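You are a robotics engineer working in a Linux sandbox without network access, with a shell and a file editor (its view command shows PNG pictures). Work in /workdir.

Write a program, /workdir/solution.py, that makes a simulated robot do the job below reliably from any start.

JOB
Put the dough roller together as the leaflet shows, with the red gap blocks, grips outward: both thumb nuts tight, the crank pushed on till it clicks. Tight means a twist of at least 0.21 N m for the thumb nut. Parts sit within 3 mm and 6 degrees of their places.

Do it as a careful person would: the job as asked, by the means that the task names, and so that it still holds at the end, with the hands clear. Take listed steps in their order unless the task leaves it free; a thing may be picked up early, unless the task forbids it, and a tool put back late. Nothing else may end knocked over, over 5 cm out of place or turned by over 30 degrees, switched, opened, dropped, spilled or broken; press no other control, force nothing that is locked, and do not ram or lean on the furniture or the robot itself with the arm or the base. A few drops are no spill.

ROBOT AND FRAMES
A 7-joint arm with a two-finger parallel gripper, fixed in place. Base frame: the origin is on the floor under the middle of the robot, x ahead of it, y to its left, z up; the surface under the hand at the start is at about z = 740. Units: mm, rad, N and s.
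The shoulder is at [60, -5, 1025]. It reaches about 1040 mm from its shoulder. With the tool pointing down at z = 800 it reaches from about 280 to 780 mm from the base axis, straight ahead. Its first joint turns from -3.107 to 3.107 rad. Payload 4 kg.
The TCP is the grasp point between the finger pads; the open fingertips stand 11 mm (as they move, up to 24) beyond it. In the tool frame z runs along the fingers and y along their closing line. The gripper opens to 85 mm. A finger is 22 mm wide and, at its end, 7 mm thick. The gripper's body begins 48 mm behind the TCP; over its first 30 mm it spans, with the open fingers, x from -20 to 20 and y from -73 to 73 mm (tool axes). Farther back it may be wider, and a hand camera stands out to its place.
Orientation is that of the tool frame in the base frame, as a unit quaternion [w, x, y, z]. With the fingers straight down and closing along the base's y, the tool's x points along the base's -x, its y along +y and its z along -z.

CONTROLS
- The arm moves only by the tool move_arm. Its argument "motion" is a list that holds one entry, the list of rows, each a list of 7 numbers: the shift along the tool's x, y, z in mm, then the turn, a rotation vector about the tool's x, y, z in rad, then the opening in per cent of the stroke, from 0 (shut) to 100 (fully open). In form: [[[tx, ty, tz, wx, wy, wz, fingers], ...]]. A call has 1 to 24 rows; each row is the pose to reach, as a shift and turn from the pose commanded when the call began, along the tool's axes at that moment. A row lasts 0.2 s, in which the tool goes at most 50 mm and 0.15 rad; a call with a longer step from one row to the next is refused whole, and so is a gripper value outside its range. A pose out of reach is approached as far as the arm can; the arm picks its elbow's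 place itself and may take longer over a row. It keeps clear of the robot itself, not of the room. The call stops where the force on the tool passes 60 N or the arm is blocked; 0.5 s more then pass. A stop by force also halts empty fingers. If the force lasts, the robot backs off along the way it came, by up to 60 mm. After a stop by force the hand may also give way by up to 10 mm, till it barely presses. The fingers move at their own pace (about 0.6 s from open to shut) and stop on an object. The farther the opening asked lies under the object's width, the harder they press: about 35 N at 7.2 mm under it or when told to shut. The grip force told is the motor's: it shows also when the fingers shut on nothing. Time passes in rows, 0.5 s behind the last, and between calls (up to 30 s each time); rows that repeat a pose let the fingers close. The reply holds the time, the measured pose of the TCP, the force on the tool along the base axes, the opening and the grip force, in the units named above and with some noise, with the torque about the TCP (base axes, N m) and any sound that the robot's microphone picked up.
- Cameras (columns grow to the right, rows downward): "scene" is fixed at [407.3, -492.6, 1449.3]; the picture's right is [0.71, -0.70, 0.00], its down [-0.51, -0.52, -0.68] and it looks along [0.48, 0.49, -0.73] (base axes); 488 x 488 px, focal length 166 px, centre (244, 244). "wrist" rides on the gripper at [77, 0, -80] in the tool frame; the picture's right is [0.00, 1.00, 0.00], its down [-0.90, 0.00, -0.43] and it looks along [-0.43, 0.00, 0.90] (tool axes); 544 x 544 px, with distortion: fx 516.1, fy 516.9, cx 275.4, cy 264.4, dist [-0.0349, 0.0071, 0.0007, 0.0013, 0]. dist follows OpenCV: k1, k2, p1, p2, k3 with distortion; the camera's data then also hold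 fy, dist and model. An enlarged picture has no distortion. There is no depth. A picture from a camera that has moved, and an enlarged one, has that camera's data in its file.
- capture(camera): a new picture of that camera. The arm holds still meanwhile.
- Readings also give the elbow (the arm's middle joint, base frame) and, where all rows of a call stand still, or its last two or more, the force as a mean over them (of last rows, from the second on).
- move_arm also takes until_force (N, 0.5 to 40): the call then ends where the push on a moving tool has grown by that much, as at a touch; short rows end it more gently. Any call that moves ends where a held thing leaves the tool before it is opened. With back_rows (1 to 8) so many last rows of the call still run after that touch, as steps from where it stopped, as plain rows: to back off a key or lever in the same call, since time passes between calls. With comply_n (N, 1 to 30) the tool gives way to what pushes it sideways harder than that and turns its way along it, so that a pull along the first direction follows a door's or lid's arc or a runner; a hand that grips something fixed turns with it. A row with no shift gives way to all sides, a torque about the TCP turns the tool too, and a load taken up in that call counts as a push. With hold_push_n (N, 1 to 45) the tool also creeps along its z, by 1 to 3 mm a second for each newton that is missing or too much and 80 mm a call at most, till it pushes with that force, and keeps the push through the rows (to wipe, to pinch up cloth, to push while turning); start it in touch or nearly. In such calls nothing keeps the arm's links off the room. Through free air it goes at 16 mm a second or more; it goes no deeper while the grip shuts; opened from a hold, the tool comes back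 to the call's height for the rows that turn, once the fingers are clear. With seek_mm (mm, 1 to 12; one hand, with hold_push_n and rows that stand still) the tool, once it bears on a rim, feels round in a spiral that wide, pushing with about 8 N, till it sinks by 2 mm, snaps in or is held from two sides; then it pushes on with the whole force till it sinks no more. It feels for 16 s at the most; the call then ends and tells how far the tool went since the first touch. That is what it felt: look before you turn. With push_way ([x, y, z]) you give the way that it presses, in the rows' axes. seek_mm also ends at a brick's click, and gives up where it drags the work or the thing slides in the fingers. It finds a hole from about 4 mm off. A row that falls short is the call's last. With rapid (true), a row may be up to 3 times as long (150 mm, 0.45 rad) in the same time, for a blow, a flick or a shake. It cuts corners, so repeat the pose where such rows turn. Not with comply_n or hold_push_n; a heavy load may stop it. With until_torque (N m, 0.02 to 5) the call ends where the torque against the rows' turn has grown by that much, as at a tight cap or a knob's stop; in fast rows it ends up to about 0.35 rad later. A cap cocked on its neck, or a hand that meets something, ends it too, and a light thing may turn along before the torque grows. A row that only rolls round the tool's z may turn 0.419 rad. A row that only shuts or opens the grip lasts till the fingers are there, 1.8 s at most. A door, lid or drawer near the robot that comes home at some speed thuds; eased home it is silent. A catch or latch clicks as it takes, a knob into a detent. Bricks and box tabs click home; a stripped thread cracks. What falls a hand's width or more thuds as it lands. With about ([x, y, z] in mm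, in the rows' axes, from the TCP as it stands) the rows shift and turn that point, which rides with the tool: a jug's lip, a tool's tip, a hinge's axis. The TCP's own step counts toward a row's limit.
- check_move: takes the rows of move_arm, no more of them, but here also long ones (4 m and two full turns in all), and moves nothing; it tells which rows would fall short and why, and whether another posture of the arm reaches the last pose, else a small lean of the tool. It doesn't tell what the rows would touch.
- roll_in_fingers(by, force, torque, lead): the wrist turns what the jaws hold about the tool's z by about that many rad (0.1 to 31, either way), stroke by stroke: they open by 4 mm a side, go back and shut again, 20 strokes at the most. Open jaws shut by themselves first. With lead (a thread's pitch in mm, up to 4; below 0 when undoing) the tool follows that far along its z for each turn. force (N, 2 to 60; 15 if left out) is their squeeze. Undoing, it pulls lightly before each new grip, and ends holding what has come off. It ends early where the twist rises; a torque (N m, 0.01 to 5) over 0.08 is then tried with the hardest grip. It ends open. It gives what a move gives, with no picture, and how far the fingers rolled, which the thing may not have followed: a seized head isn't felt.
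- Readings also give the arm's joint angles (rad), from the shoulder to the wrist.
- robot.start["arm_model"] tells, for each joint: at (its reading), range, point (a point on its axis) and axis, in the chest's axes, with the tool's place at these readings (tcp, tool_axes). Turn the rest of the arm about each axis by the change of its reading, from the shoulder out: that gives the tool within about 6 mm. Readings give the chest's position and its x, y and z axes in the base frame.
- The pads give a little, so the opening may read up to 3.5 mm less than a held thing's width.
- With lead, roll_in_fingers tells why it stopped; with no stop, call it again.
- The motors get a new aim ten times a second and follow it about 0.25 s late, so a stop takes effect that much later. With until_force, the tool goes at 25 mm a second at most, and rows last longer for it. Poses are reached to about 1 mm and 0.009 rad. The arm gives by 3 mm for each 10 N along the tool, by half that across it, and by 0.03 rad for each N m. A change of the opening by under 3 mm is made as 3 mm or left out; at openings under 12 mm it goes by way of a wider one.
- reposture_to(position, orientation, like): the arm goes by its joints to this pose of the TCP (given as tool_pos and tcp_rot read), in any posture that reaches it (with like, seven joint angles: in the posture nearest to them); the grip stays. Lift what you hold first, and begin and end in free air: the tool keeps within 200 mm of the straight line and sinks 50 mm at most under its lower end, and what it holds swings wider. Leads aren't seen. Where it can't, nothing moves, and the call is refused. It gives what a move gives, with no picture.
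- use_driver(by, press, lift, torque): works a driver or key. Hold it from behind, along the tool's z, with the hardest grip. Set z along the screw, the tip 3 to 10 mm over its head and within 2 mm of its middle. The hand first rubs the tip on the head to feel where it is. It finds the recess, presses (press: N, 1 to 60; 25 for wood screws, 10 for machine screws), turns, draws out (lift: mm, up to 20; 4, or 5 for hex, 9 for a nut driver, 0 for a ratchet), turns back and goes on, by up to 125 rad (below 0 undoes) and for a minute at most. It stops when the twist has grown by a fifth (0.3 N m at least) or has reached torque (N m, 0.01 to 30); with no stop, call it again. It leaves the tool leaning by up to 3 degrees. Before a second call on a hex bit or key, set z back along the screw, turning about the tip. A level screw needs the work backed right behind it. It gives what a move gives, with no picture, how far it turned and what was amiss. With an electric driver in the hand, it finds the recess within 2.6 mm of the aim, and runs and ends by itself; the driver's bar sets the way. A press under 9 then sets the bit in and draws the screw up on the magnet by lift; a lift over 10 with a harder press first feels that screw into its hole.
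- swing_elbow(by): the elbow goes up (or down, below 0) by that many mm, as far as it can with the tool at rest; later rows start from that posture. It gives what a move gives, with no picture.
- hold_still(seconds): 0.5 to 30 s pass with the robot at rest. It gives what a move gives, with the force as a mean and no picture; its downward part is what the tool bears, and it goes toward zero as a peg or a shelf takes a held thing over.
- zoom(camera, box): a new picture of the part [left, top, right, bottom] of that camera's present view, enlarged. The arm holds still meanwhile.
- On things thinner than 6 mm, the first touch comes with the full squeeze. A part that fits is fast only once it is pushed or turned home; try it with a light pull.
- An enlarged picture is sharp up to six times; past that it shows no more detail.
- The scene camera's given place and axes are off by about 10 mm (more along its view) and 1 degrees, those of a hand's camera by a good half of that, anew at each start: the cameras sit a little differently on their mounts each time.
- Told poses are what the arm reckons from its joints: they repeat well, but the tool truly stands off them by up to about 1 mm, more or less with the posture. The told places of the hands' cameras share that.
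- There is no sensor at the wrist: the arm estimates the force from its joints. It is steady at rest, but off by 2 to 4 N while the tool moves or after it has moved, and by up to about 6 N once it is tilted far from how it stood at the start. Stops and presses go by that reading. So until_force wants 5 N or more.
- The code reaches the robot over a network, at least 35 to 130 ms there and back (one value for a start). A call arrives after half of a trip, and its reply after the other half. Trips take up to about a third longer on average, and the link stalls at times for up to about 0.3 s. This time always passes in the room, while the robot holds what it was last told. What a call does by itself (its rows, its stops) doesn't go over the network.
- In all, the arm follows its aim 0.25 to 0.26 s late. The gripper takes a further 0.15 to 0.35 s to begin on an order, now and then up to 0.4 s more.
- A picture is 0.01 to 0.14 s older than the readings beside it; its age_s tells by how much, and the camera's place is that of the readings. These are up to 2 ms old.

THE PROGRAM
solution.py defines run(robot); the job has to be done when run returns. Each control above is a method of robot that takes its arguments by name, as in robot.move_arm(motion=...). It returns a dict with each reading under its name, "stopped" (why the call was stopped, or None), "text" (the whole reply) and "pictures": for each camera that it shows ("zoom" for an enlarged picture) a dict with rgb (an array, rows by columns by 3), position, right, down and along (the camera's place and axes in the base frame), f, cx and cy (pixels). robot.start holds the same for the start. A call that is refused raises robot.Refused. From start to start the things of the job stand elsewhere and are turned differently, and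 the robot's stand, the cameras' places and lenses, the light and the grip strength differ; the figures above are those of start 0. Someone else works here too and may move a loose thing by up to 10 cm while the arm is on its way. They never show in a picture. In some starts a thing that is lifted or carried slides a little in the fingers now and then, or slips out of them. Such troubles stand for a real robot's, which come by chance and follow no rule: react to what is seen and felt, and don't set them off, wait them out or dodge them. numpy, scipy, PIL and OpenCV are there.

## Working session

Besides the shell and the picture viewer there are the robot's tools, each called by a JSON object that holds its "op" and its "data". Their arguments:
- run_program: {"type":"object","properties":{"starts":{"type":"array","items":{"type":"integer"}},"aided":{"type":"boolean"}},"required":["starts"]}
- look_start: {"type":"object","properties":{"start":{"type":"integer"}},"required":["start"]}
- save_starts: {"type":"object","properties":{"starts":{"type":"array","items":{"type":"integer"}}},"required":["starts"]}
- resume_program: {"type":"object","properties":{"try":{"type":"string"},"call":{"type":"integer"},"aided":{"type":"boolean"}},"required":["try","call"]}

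Start 0 reads:
time_s: 0.0
tool_pos: [418.6, 188.2, 1079.3]
tcp_rot: [0.001, -0.001, 1.0, 0.0]
wrist_force: [0.0, 0.0, 0.0]
moment: [0.0, 0.0, 0.0]
gripper_width: 85.2
finger_force: 0.1
joint angles: [0.003, 0.286, -0.648, 1.477, 0.175, 1.435, 2.491]
elbow: [175.0, -6.0, 1429.9]
chest position: [0.1, -0.1, 1024.8]
chest axes: [[1.0, -0.0004, 0.0], [0.0004, 1.0, 0.0], [0.0, 0.0, 1.0]]
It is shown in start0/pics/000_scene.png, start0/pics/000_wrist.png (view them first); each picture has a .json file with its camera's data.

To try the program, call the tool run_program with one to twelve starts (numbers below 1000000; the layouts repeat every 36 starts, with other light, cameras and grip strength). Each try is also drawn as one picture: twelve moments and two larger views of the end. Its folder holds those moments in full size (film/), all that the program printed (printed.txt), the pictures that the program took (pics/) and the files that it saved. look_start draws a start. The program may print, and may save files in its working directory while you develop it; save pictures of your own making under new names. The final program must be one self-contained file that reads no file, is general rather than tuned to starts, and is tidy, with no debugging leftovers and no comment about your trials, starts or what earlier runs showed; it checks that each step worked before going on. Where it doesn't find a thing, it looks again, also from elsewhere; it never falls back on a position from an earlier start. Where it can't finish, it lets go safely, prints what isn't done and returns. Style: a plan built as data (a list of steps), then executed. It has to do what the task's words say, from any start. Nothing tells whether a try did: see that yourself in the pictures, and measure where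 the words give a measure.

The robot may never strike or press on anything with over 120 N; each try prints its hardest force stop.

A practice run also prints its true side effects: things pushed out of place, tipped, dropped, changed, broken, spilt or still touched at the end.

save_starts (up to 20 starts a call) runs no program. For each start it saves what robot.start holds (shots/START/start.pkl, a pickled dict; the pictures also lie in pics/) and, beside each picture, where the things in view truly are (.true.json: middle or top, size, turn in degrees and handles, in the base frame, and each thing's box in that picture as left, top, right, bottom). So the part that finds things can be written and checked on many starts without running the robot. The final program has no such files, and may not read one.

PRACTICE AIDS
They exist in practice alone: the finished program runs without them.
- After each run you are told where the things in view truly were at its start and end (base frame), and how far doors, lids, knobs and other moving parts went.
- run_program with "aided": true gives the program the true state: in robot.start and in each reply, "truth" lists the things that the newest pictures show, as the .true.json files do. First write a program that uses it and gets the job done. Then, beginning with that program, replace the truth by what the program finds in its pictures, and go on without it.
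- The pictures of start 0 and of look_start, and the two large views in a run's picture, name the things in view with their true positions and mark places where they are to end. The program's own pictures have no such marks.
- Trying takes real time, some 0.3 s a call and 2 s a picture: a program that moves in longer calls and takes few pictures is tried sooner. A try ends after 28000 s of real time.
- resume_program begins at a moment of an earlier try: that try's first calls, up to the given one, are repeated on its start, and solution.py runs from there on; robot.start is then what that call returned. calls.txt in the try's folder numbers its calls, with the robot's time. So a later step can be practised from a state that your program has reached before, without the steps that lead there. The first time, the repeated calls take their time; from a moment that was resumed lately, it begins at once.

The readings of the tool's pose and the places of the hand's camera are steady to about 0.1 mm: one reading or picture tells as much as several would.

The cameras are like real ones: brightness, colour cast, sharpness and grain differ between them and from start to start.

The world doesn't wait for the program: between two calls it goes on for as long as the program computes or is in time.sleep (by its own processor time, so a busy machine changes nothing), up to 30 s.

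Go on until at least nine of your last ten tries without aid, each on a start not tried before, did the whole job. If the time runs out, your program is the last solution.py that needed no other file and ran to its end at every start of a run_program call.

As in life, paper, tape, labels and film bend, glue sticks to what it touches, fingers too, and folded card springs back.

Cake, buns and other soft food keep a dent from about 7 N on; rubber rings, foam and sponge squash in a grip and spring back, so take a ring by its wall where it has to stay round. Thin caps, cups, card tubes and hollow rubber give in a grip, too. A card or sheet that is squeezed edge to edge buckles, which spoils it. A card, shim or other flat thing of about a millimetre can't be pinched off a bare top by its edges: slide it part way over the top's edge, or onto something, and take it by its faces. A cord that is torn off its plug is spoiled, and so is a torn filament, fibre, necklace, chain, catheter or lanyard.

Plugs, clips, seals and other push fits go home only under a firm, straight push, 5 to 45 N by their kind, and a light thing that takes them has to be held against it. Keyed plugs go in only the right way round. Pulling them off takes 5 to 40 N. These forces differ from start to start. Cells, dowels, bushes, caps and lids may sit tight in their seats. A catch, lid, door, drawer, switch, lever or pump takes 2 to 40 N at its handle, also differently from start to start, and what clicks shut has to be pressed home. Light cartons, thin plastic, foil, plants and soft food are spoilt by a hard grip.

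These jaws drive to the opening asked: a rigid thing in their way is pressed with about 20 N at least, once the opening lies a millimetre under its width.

```bash
cd /workdir; ls -laR . | head -50; cat start0/pics/*.json
```

```text
.:
total 16
drwxr-xr-x  4 agent agent 4096 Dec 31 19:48 .
drwxr-xr-x 22 root  root  4096 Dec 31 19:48 ..
drwxr-xr-x  2 agent agent 4096 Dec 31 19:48 pics
drwxr-xr-x  3 agent agent 4096 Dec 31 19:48 start0

./pics:
total 8
drwxr-xr-x 2 agent agent 4096 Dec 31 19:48 .
drwxr-xr-x 4 agent agent 4096 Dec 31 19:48 ..

./start0:
total 12
drwxr-xr-x 3 agent agent 4096 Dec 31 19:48 .
drwxr-xr-x 4 agent agent 4096 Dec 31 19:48 ..
drwxr-xr-x 2 agent agent 4096 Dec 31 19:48 pics

./start0/pics:
total 704
drwxr-xr-x 2 agent agent   4096 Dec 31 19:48 .
drwxr-xr-x 3 agent agent   4096 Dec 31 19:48 ..
-rw-r--r-- 1 agent agent    197 Jan  1  1970 000_scene.json
-rw-r--r-- 1 agent agent 379718 Jan  1  1970 000_scene.png
-rw-r--r-- 1 agent agent    273 Jan  1  1970 000_wrist.json
-rw-r--r-- 1 agent agent 323133 Jan  1  1970 000_wrist.png
{"position": [407.3, -492.6, 1449.3], "right": [0.7134, -0.7007, 0.0], "down": [-0.5116, -0.5209, -0.6833], "along": [0.4788, 0.4875, -0.7302], "f": 165.5, "cx": 244.0, "cy": 244.0, "age_s": 0.049}{"position": [341.3, 187.8, 1158.6], "right": [-0.0021, 1.0, -0.0019], "down": [0.9023, 0.0028, 0.4311], "along": [0.4311, -0.0008, -0.9023], "f": 516.1, "cx": 275.4, "cy": 264.4, "fy": 516.9, "dist": [-0.0349, 0.0071, 0.0007, 0.0013, 0], "model": "radial", "age_s": 0.023}
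```

View /workdir/start0/pics/000_scene.png

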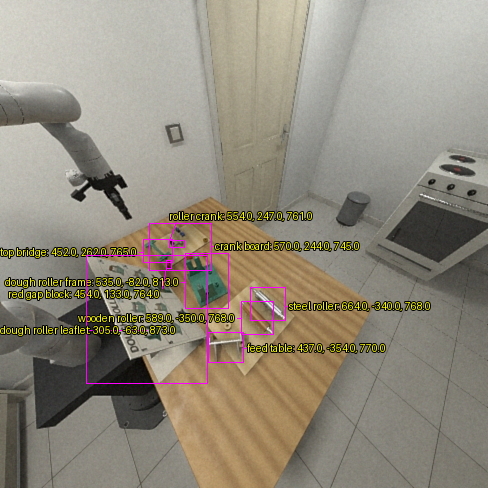

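View /workdir/start0/pics/000_wrist.png

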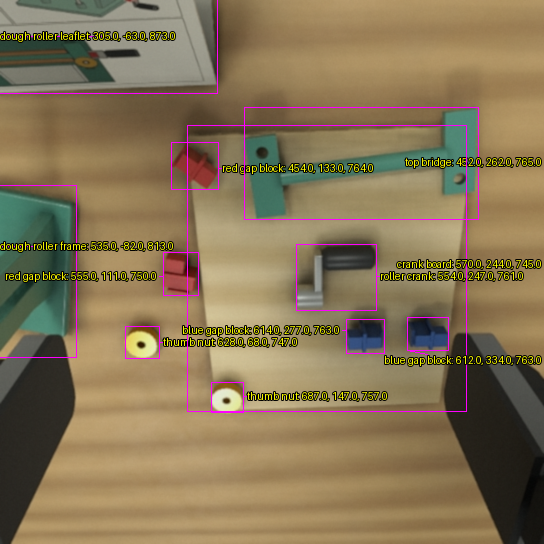

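{"op": "save_starts", "data": {"starts": [0,1,2,3,4,5,6,7,8,9,10,11,12,13,14,15,16,17,18,19]}}

```text
shots/0: start.pkl, pics/000_scene.true.json, pics/000_wrist.true.json
shots/1: start.pkl, pics/000_scene.true.json, pics/000_wrist.true.json
shots/2: start.pkl, pics/000_scene.true.json, pics/000_wrist.true.json
shots/3: start.pkl, pics/000_scene.true.json, pics/000_wrist.true.json
shots/4: start.pkl, pics/000_scene.true.json, pics/000_wrist.true.json
shots/5: start.pkl, pics/000_scene.true.json, pics/000_wrist.true.json
shots/6: start.pkl, pics/000_scene.true.json, pics/000_wrist.true.json
shots/7: start.pkl, pics/000_scene.true.json, pics/000_wrist.true.json
shots/8: start.pkl, pics/000_scene.true.json, pics/000_wrist.true.json
shots/9: start.pkl, pics/000_scene.true.json, pics/000_wrist.true.json
shots/10: start.pkl, pics/000_scene.true.json, pics/000_wrist.true.json
shots/11: start.pkl, pics/000_scene.true.json, pics/000_wrist.true.json
shots/12: start.pkl, pics/000_scene.true.json, pics/000_wrist.true.json
shots/13: start.pkl, pics/000_scene.true.json, pics/000_wrist.true.json
shots/14: start.pkl, pics/000_scene.true.json, pics/000_wrist.true.json
shots/15: start.pkl, pics/000_scene.true.json, pics/000_wrist.true.json
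shots/16: start.pkl, pics/000_scene.true.json, pics/000_wrist.true.json
shots/17: start.pkl, pics/000_scene.true.json, pics/000_wrist.true.json
shots/18: start.pkl, pics/000_scene.true.json, pics/000_wrist.true.json
shots/19: start.pkl, pics/000_scene.true.json, pics/000_wrist.true.json
```

{"op": "look_start", "data": {"start": 1}}

```text
time_s: 0.0
tool_pos: [502.7, -206.2, 1012.6]
tcp_rot: [-0.001, 0.002, 1.0, -0.001]
wrist_force: [0.0, 0.0, 0.0]
moment: [0.0, 0.0, 0.0]
gripper_width: 85.2
finger_force: 0.1
joint angles: [-0.033, 0.501, 0.66, 1.393, -0.304, 1.353, -2.445]
elbow: [265.0, -13.9, 1391.9]
chest position: [-0.0, 0.2, 1024.9]
chest axes: [[1.0, 0.0, 0.0], [0.0, 1.0, 0.0], [0.0, 0.0, 1.0]]
pictures: runs/002_start1/pics/000_scene.png, runs/002_start1/pics/000_wrist.png
```

```bash
cd /workdir; cat shots/0/pics/000_scene.true.json; echo; cat shots/0/pics/000_wrist.true.json; echo; python3 -c "
import pickle
d=pickle.load(open('shots/0/start.pkl','rb'))
for k,v in d.items():
    if k!='pictures': print(k, v)
print(d['pictures'].keys(), d['pictures']['wrist'].keys())
"; nproc; free -g; python3 -V; pip list 2>/dev/null
```

```text
{"time_s": 0.0, "things": [{"name": "dough roller frame", "centre": [535.0, -82.0, 813.0], "size": [190.0, 135.0, 146.0], "yaw": 77.0, "tilt": 0, "foot_top_z": [740.0, 886.0], "box": [185, 253, 228, 308]}, {"name": "steel roller", "centre": [664.0, -340.0, 768.0], "size": [36.0, 36.0, 186.0], "yaw": 0.0, "tilt": 90, "foot_top_z": [749.0, 787.0], "box": [250, 287, 285, 320]}, {"name": "wooden roller", "centre": [589.0, -350.0, 768.0], "size": [36.0, 36.0, 166.0], "yaw": 0.0, "tilt": 90, "foot_top_z": [749.0, 787.0], "box": [241, 301, 273, 334]}, {"name": "feed table", "centre": [437.0, -354.0, 770.0], "size": [116.0, 54.0, 78.0],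 "yaw": -38.0, "tilt": 68, "foot_top_z": [727.0, 813.0], "box": [208, 332, 243, 362]}, {"name": "red gap block", "centre": [454.0, 133.0, 764.0], "size": [32.0, 20.0, 28.0], "yaw": 53.0, "tilt": 0, "foot_top_z": [750.0, 778.0], "box": [166, 260, 171, 268]}, {"name": "red gap block", "centre": [555.0, 111.0, 750.0], "size": [32.0, 20.0, 28.0], "yaw": 170.0, "tilt": 90, "foot_top_z": [739.0, 761.0]}, {"name": "top bridge", "centre": [452.0, 262.0, 765.0], "size": [174.0, 64.0, 30.0], "yaw": -83.0, "tilt": 0, "foot_top_z": [750.0, 779.0], "box": [143, 239, 172, 262]}, {"name": "thumb nut", "centre": [687.0, 147.0, 757.0], "size": [30.0, 30.0, 15.0], "yaw": -149.0, "tilt": 0, "foot_top_z": [750.0, 765.0]}, {"name": "thumb nut", "centre": [628.0, 68.0, 747.0], "size": [30.0, 30.0, 15.0], "yaw": 101.0, "tilt": 0, "foot_top_z": [740.0, 755.0]}, {"name": "roller crank", "centre": [554.0, 247.0, 761.0], "size": [59.0, 22.0, 67.0], "yaw": -178.0, "tilt": 90, "foot_top_z": [750.0, 772.0], "box": [169, 240, 184, 247]}, {"name": "crank board", "centre": [570.0, 244.0, 745.0], "size": [230.0, 280.0, 10.0], "yaw": 92.0, "tilt": 0, "foot_top_z": [740.0, 750.0], "box": [149, 223, 211, 270]}, {"name": "dough roller leaflet", "centre": [305.0, -63.0, 873.0], "size": [420.0, 193.0, 265.0], "yaw": 92.0, "tilt": 0, "foot_top_z": [740.0, 1005.0], "box": [86, 255, 207, 383]}, {"name": "blue gap block", "centre": [614.0, 277.0, 763.0], "size": [32.0, 20.0, 26.0], "yaw": -88.0, "tilt": 0, "foot_top_z": [750.0, 775.0]}, {"name": "blue gap block", "centre": [612.0, 334.0, 763.0], "size": [32.0, 20.0, 26.0], "yaw": 92.0, "tilt": 0, "foot_top_z": [750.0, 775.0]}]}
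{"time_s": 0.0, "things": [{"name": "dough roller frame", "centre": [535.0, -82.0, 813.0], "size": [190.0, 135.0, 146.0], "yaw": 77.0, "tilt": 0, "foot_top_z": [740.0, 886.0], "box": [-7, 185, 76, 357]}, {"name": "steel roller", "centre": [664.0, -340.0, 768.0], "size": [36.0, 36.0, 186.0], "yaw": 0.0, "tilt": 90, "foot_top_z": [749.0, 787.0]}, {"name": "wooden roller", "centre": [589.0, -350.0, 768.0], "size": [36.0, 36.0, 166.0], "yaw": 0.0, "tilt": 90, "foot_top_z": [749.0, 787.0]}, {"name": "feed table", "centre": [437.0, -354.0, 770.0], "size": [116.0, 54.0, 78.0], "yaw": -38.0, "tilt": 68, "foot_top_z": [727.0, 813.0]}, {"name": "red gap block", "centre": [454.0, 133.0, 764.0], "size": [32.0, 20.0, 28.0], "yaw": 53.0, "tilt": 0, "foot_top_z": [750.0, 778.0], "box": [171, 142, 218, 189]}, {"name": "red gap block", "centre": [555.0, 111.0, 750.0], "size": [32.0, 20.0, 28.0], "yaw": 170.0, "tilt": 90, "foot_top_z": [739.0, 761.0], "box": [163, 252, 198, 295]}, {"name": "top bridge", "centre": [452.0, 262.0, 765.0], "size": [174.0, 64.0, 30.0], "yaw": -83.0, "tilt": 0, "foot_top_z": [750.0, 779.0], "box": [244, 107, 478, 219]}, {"name": "thumb nut", "centre": [687.0, 147.0, 757.0], "size": [30.0, 30.0, 15.0], "yaw": -149.0, "tilt": 0, "foot_top_z": [750.0, 765.0], "box": [211, 382, 243, 412]}, {"name": "thumb nut", "centre": [628.0, 68.0, 747.0], "size": [30.0, 30.0, 15.0], "yaw": 101.0, "tilt": 0, "foot_top_z": [740.0, 755.0], "box": [125, 326, 159, 358]}, {"name": "roller crank", "centre": [554.0, 247.0, 761.0], "size": [59.0, 22.0, 67.0], "yaw": -178.0, "tilt": 90, "foot_top_z": [750.0, 772.0], "box": [296, 244, 376, 310]}, {"name": "crank board", "centre": [570.0, 244.0, 745.0], "size": [230.0, 280.0, 10.0], "yaw": 92.0, "tilt": 0, "foot_top_z": [740.0, 750.0], "box":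 [187, 125, 466, 411]}, {"name": "dough roller leaflet", "centre": [305.0, -63.0, 873.0], "size": [420.0, 193.0, 265.0], "yaw": 92.0, "tilt": 0, "foot_top_z": [740.0, 1005.0], "box": [-6, -19, 217, 93]}, {"name": "blue gap block", "centre": [614.0, 277.0, 763.0], "size": [32.0, 20.0, 26.0], "yaw": -88.0, "tilt": 0, "foot_top_z": [750.0, 775.0], "box": [346, 319, 384, 353]}, {"name": "blue gap block", "centre": [612.0, 334.0, 763.0], "size": [32.0, 20.0, 26.0], "yaw": 92.0, "tilt": 0, "foot_top_z": [750.0, 775.0], "box": [407, 317, 448, 350]}]}
stopped None
text time_s: 0.0
tool_pos: [418.6, 188.2, 1079.3]
tcp_rot: [0.001, -0.001, 1.0, 0.0]
wrist_force: [0.0, 0.0, 0.0]
moment: [0.0, 0.0, 0.0]
gripper_width: 85.2
finger_force: 0.1
joint angles: [0.003, 0.286, -0.648, 1.477, 0.175, 1.435, 2.491]
elbow: [175.0, -6.0, 1429.9]
chest position: [0.1, -0.1, 1024.8]
chest axes: [[1.0, -0.0004, 0.0], [0.0004, 1.0, 0.0], [0.0, 0.0, 1.0]]
time_s 0.0
tool_pos [418.6, 188.2, 1079.3]
tcp_rot [0.001, -0.001, 1.0, 0.0]
wrist_force [0.0, 0.0, 0.0]
moment [0.0, 0.0, 0.0]
gripper_width 85.2
finger_force 0.1
joint angles [0.003, 0.286, -0.648, 1.477, 0.175, 1.435, 2.491]
elbow [175.0, -6.0, 1429.9]
chest position [0.1, -0.1, 1024.8]
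chest axes [[1.0, -0.0004, 0.0], [0.0004, 1.0, 0.0], [0.0, 0.0, 1.0]]
arm_model {'at': [0.00314, 0.28536, -0.64752, 1.47742, 0.17366, 1.43484, 2.48989], 'range': [[-3.05433, 3.05433], [-2.19911, 2.19911], [-3.05433, 3.05433], [0.03491, 2.53073], [-3.05433, 3.05433], [-2.04204, 2.04204], [-3.05433, 3.05433]], 'point': [[60.0, 0.0, -128.4], [60.0, -5.4, 0.0], [119.3, -11.6, 201.9], [174.8, -6.3, 404.8], [335.0, 124.5, 378.0], [418.2, 188.5, 363.8], [418.4, 188.6, 196.3]], 'axis': [[0.0, 0.0, 1.0], [-0.0031, 1.0, 0.0], [-0.2815, -0.0009, -0.9596], [-0.5813, 0.7958, 0.1698], [-0.7864, -0.603, 0.134], [-0.6087, 0.7934, -0.0015], [-0.0022, 0.0002, 1.0]], 'slides': [False, False, False, False, False, False, False], 'tcp': [418.7, 188.5, 54.3], 'tool_axes': [[-1.0, -0.0028, -0.0021], [-0.0028, 1.0, -0.0002], [0.0022, -0.0002, -1.0]]}
dict_keys(['scene', 'wrist']) dict_keys(['position', 'right', 'down', 'along', 'f', 'cx', 'cy', 'fy', 'dist', 'model', 'age_s', 'rgb'])
2
               total        used        free      shared  buff/cache   available
Mem:               3           0           3           0           0           3
Swap:              0           0           0
Python 3.13.15
```

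View /workdir/runs/002_start1/pics/000_scene.png

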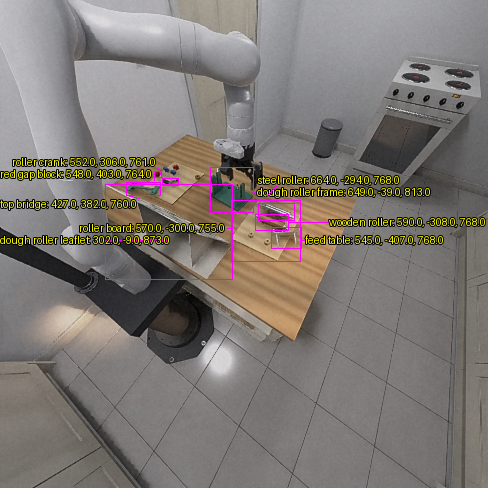

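View /workdir/runs/002_start1/pics/000_wrist.png

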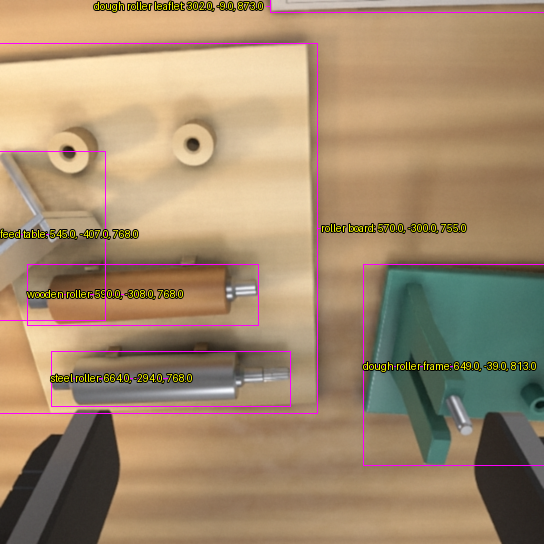

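{"op": "save_starts", "data": {"starts": [20,21,22,23,24,25,26,27,28,29,30,31,32,33,34,35]}}

```text
shots/20: start.pkl, pics/000_scene.true.json, pics/000_wrist.true.json
shots/21: start.pkl, pics/000_scene.true.json, pics/000_wrist.true.json
shots/22: start.pkl, pics/000_scene.true.json, pics/000_wrist.true.json
shots/23: start.pkl, pics/000_scene.true.json, pics/000_wrist.true.json
shots/24: start.pkl, pics/000_scene.true.json, pics/000_wrist.true.json
shots/25: start.pkl, pics/000_scene.true.json, pics/000_wrist.true.json
shots/26: start.pkl, pics/000_scene.true.json, pics/000_wrist.true.json
shots/27: start.pkl, pics/000_scene.true.json, pics/000_wrist.true.json
shots/28: start.pkl, pics/000_scene.true.json, pics/000_wrist.true.json
shots/29: start.pkl, pics/000_scene.true.json, pics/000_wrist.true.json
shots/30: start.pkl, pics/000_scene.true.json, pics/000_wrist.true.json
shots/31: start.pkl, pics/000_scene.true.json, pics/000_wrist.true.json
shots/32: start.pkl, pics/000_scene.true.json, pics/000_wrist.true.json
shots/33: start.pkl, pics/000_scene.true.json, pics/000_wrist.true.json
shots/34: start.pkl, pics/000_scene.true.json, pics/000_wrist.true.json
shots/35: start.pkl, pics/000_scene.true.json, pics/000_wrist.true.json
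```

```bash
cd /workdir; mkdir -p dev; cat > dev/sheet.py <<'E'
import pickle, json, numpy as np, cv2
from PIL import Image
for cam in ['wrist','scene']:
  for b in range(3):
    ims=[]
    for s in range(b*12,b*12+12):
        d=pickle.load(open(f'shots/{s}/start.pkl','rb'))
        im=np.ascontiguousarray(d['pictures'][cam]['rgb']); im=cv2.resize(im,(480,480),interpolation=cv2.INTER_AREA)
        cv2.putText(im,str(s),(5,25),0,0.8,(255,0,0),2); ims.append(im)
    Image.fromarray(np.vstack([np.hstack(ims[i*4:i*4+4]) for i in range(3)])).save(f'dev/sheet_{cam}{b}.png')
for s in range(36):
    d=pickle.load(open(f'shots/{s}/start.pkl','rb'))
    print(s,d['tool_pos'],d['tcp_rot'],d['pictures']['scene']['position'],d['pictures']['scene']['f'],d['pictures']['scene']['rgb'].shape,d['pictures']['wrist']['f'],d['pictures']['wrist']['rgb'].shape, d['chest position'])
E
python3 dev/sheet.py
```

```text
0 [418.6, 188.2, 1079.3] [0.001, -0.001, 1.0, 0.0] [ 407.3 -492.6 1449.3] 165.5 (488, 488, 3) 516.1 (544, 544, 3) [0.1, -0.1, 1024.8]
1 [502.7, -206.2, 1012.6] [-0.001, 0.002, 1.0, -0.001] [  56.6 -495.6 1447.6] 185.1 (488, 488, 3) 516.1 (544, 544, 3) [-0.0, 0.2, 1024.9]
2 [347.3, 300.4, 1045.4] [-0.001, 0.001, 1.0, 0.001] [ 404.7 -641.2 1449.1] 192.3 (488, 488, 3) 516.1 (544, 544, 3) [-0.0, -0.1, 1024.8]
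3 [425.0, 260.7, 1004.6] [0.0, 0.001, 1.0, 0.0] [  58.  -493.  1449.6] 200.8 (488, 488, 3) 516.1 (544, 544, 3) [-0.0, 0.0, 1024.9]
4 [500.3, -213.1, 1054.5] [0.0, -0.001, 1.0, -0.001] [ 405.   491.9 1448.2] 231.7 (488, 488, 3) 516.1 (544, 544, 3) [-0.1, -0.0, 1024.7]
5 [456.3, 55.3, 1074.6] [0.0, 0.001, 1.0, 0.0] [ 405.  -638.9 1291.5] 214.0 (488, 488, 3) 516.1 (544, 544, 3) [-0.0, -0.0, 1024.8]
6 [525.9, 15.5, 1018.6] [0.001, 0.002, 1.0, 0.001] [ 399.8 -641.1 1447.7] 222.7 (488, 488, 3) 516.1 (544, 544, 3) [-0.2, 0.0, 1024.7]
7 [475.8, -98.1, 1019.3] [0.001, 0.0, 1.0, 0.0] [ 228.8 -492.7 1290. ] 230.7 (488, 488, 3) 516.1 (544, 544, 3) [-0.0, -0.1, 1024.9]
8 [330.8, -319.7, 1041.7] [0.001, 0.0, 1.0, -0.001] [ 402.3 -493.1 1287.1] 232.6 (488, 488, 3) 516.1 (544, 544, 3) [0.1, 0.1, 1024.8]
9 [443.9, 119.3, 1085.7] [0.0, 0.0, 1.0, 0.0] [ 403.3  638.8 1290.2] 219.0 (488, 488, 3) 516.1 (544, 544, 3) [0.1, -0.0, 1024.7]
10 [538.3, 75.6, 1019.0] [0.0, 0.0, 1.0, 0.001] [  58.2 -643.8 1449.2] 219.2 (488, 488, 3) 516.1 (544, 544, 3) [0.1, 0.1, 1024.8]
11 [388.9, -245.4, 1108.5] [0.0, 0.0, 1.0, 0.0] [  57.5 -638.5 1294. ] 204.4 (488, 488, 3) 516.1 (544, 544, 3) [-0.1, -0.1, 1024.8]
12 [457.1, -247.9, 1053.3] [0.0, 0.001, 1.0, 0.0] [ 226.8 -640.9 1290. ] 226.7 (488, 488, 3) 516.1 (544, 544, 3) [0.1, -0.0, 1024.7]
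13 [365.4, 279.2, 1083.2] [0.0, 0.0, 1.0, 0.0] [ 403.8  493.3 1287.3] 205.9 (488, 488, 3) 516.1 (544, 544, 3) [0.1, -0.1, 1024.7]
14 [324.2, -274.7, 1098.8] [0.0, 0.0, 1.0, 0.0] [ 403.4 -491.5 1448.3] 193.5 (488, 488, 3) 516.1 (544, 544, 3) [0.1, 0.1, 1025.1]
15 [470.6, 272.2, 1052.1] [0.0, 0.001, 1.0, 0.001] [ 405.4 -491.8 1448.4] 235.0 (488, 488, 3) 516.1 (544, 544, 3) [0.1, -0.1, 1024.9]
16 [483.4, -210.8, 1048.5] [0.001, 0.001, 1.0, -0.001] [  56.6 -494.  1447.7] 228.4 (488, 488, 3) 516.1 (544, 544, 3) [0.1, 0.1, 1024.6]
17 [398.8, -229.1, 1108.7] [0.0, 0.0, 1.0, 0.0] [ 405.4 -641.7 1448.5] 251.7 (488, 488, 3) 516.1 (544, 544, 3) [-0.0, -0.2, 1024.8]
18 [297.0, 351.0, 1053.2] [0.0, 0.0, 1.0, 0.0] [ 399.9  491.4 1287.4] 242.3 (488, 488, 3) 516.1 (544, 544, 3) [-0.1, -0.1, 1024.8]
19 [448.2, -169.7, 1041.3] [0.0, 0.0, 1.0, 0.0] [ 399.1 -641.3 1448.1] 205.1 (488, 488, 3) 516.1 (544, 544, 3) [0.1, 0.1, 1024.8]
20 [419.2, 188.1, 1054.5] [0.0, 0.0, 1.0, 0.0] [  60.2 -496.7 1449.3] 201.0 (488, 488, 3) 516.1 (544, 544, 3) [0.1, 0.1, 1024.9]
21 [462.0, -177.0, 1054.2] [0.0, 0.0, 1.0, 0.0] [ 226.8  639.6 1451.3] 244.6 (488, 488, 3) 516.1 (544, 544, 3) [0.0, 0.2, 1024.9]
22 [402.8, -325.3, 1015.7] [0.001, 0.001, 1.0, 0.0] [ 400.3 -642.5 1446.7] 224.3 (488, 488, 3) 516.1 (544, 544, 3) [-0.1, 0.1, 1024.8]
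23 [422.2, 205.2, 1025.4] [0.0, 0.0, 1.0, 0.0] [  58.2 -494.7 1448.3] 225.2 (488, 488, 3) 516.1 (544, 544, 3) [-0.0, -0.1, 1024.7]
24 [343.3, 305.8, 1024.0] [0.0, 0.0, 1.0, 0.0] [ 402.8  641.  1288.6] 220.8 (488, 488, 3) 516.1 (544, 544, 3) [-0.1, 0.1, 1024.7]
25 [485.7, 243.8, 1036.2] [0.0, 0.001, 1.0, 0.0] [  60.1 -495.2 1450.3] 202.1 (488, 488, 3) 516.1 (544, 544, 3) [0.0, -0.2, 1024.8]
26 [394.5, 237.2, 1108.0] [-0.001, 0.0, 1.0, 0.0] [ 226.3 -490.5 1450.4] 187.7 (488, 488, 3) 516.1 (544, 544, 3) [0.1, 0.1, 1025.1]
27 [439.7, 136.8, 1049.9] [0.001, 0.0, 1.0, 0.001] [  59.9 -643.5 1451. ] 202.4 (488, 488, 3) 516.1 (544, 544, 3) [0.1, 0.1, 1024.9]
28 [480.5, 154.3, 1012.0] [0.001, 0.0, 1.0, 0.0] [ 225.2 -493.8 1447.6] 230.8 (488, 488, 3) 516.1 (544, 544, 3) [0.1, 0.1, 1024.9]
29 [527.6, -128.6, 1020.0] [0.0, 0.0, 1.0, 0.0] [  56.7 -642.6 1449. ] 194.3 (488, 488, 3) 516.1 (544, 544, 3) [0.0, -0.1, 1024.9]
30 [447.1, 108.0, 1109.1] [0.001, 0.0, 1.0, 0.001] [  59.3 -491.5 1291.5] 225.8 (488, 488, 3) 516.1 (544, 544, 3) [0.1, 0.0, 1024.8]
31 [370.1, -273.4, 1100.7] [0.0, -0.001, 1.0, 0.0] [ 400.6 -496.2 1445.3] 182.0 (488, 488, 3) 516.1 (544, 544, 3) [0.0, -0.0, 1024.8]
32 [452.1, 101.1, 1039.8] [0.0, 0.0, 1.0, 0.0] [  58.5 -493.8 1449.5] 183.7 (488, 488, 3) 516.1 (544, 544, 3) [-0.1, 0.3, 1024.9]
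33 [308.1, -292.8, 1088.8] [0.0, 0.001, 1.0, 0.0] [ 400.9 -493.5 1446.3] 240.7 (488, 488, 3) 516.1 (544, 544, 3) [0.2, -0.0, 1024.8]
34 [184.9, 421.3, 1065.5] [0.0, 0.002, 1.0, 0.001] [ 397.8  494.3 1446.5] 190.8 (488, 488, 3) 516.1 (544, 544, 3) [-0.1, -0.1, 1024.6]
35 [489.2, -108.7, 1037.7] [0.002, -0.001, 1.0, -0.001] [ 228.  -494.1 1288.5] 204.2 (488, 488, 3) 516.1 (544, 544, 3) [0.1, 0.0, 1024.9]
```

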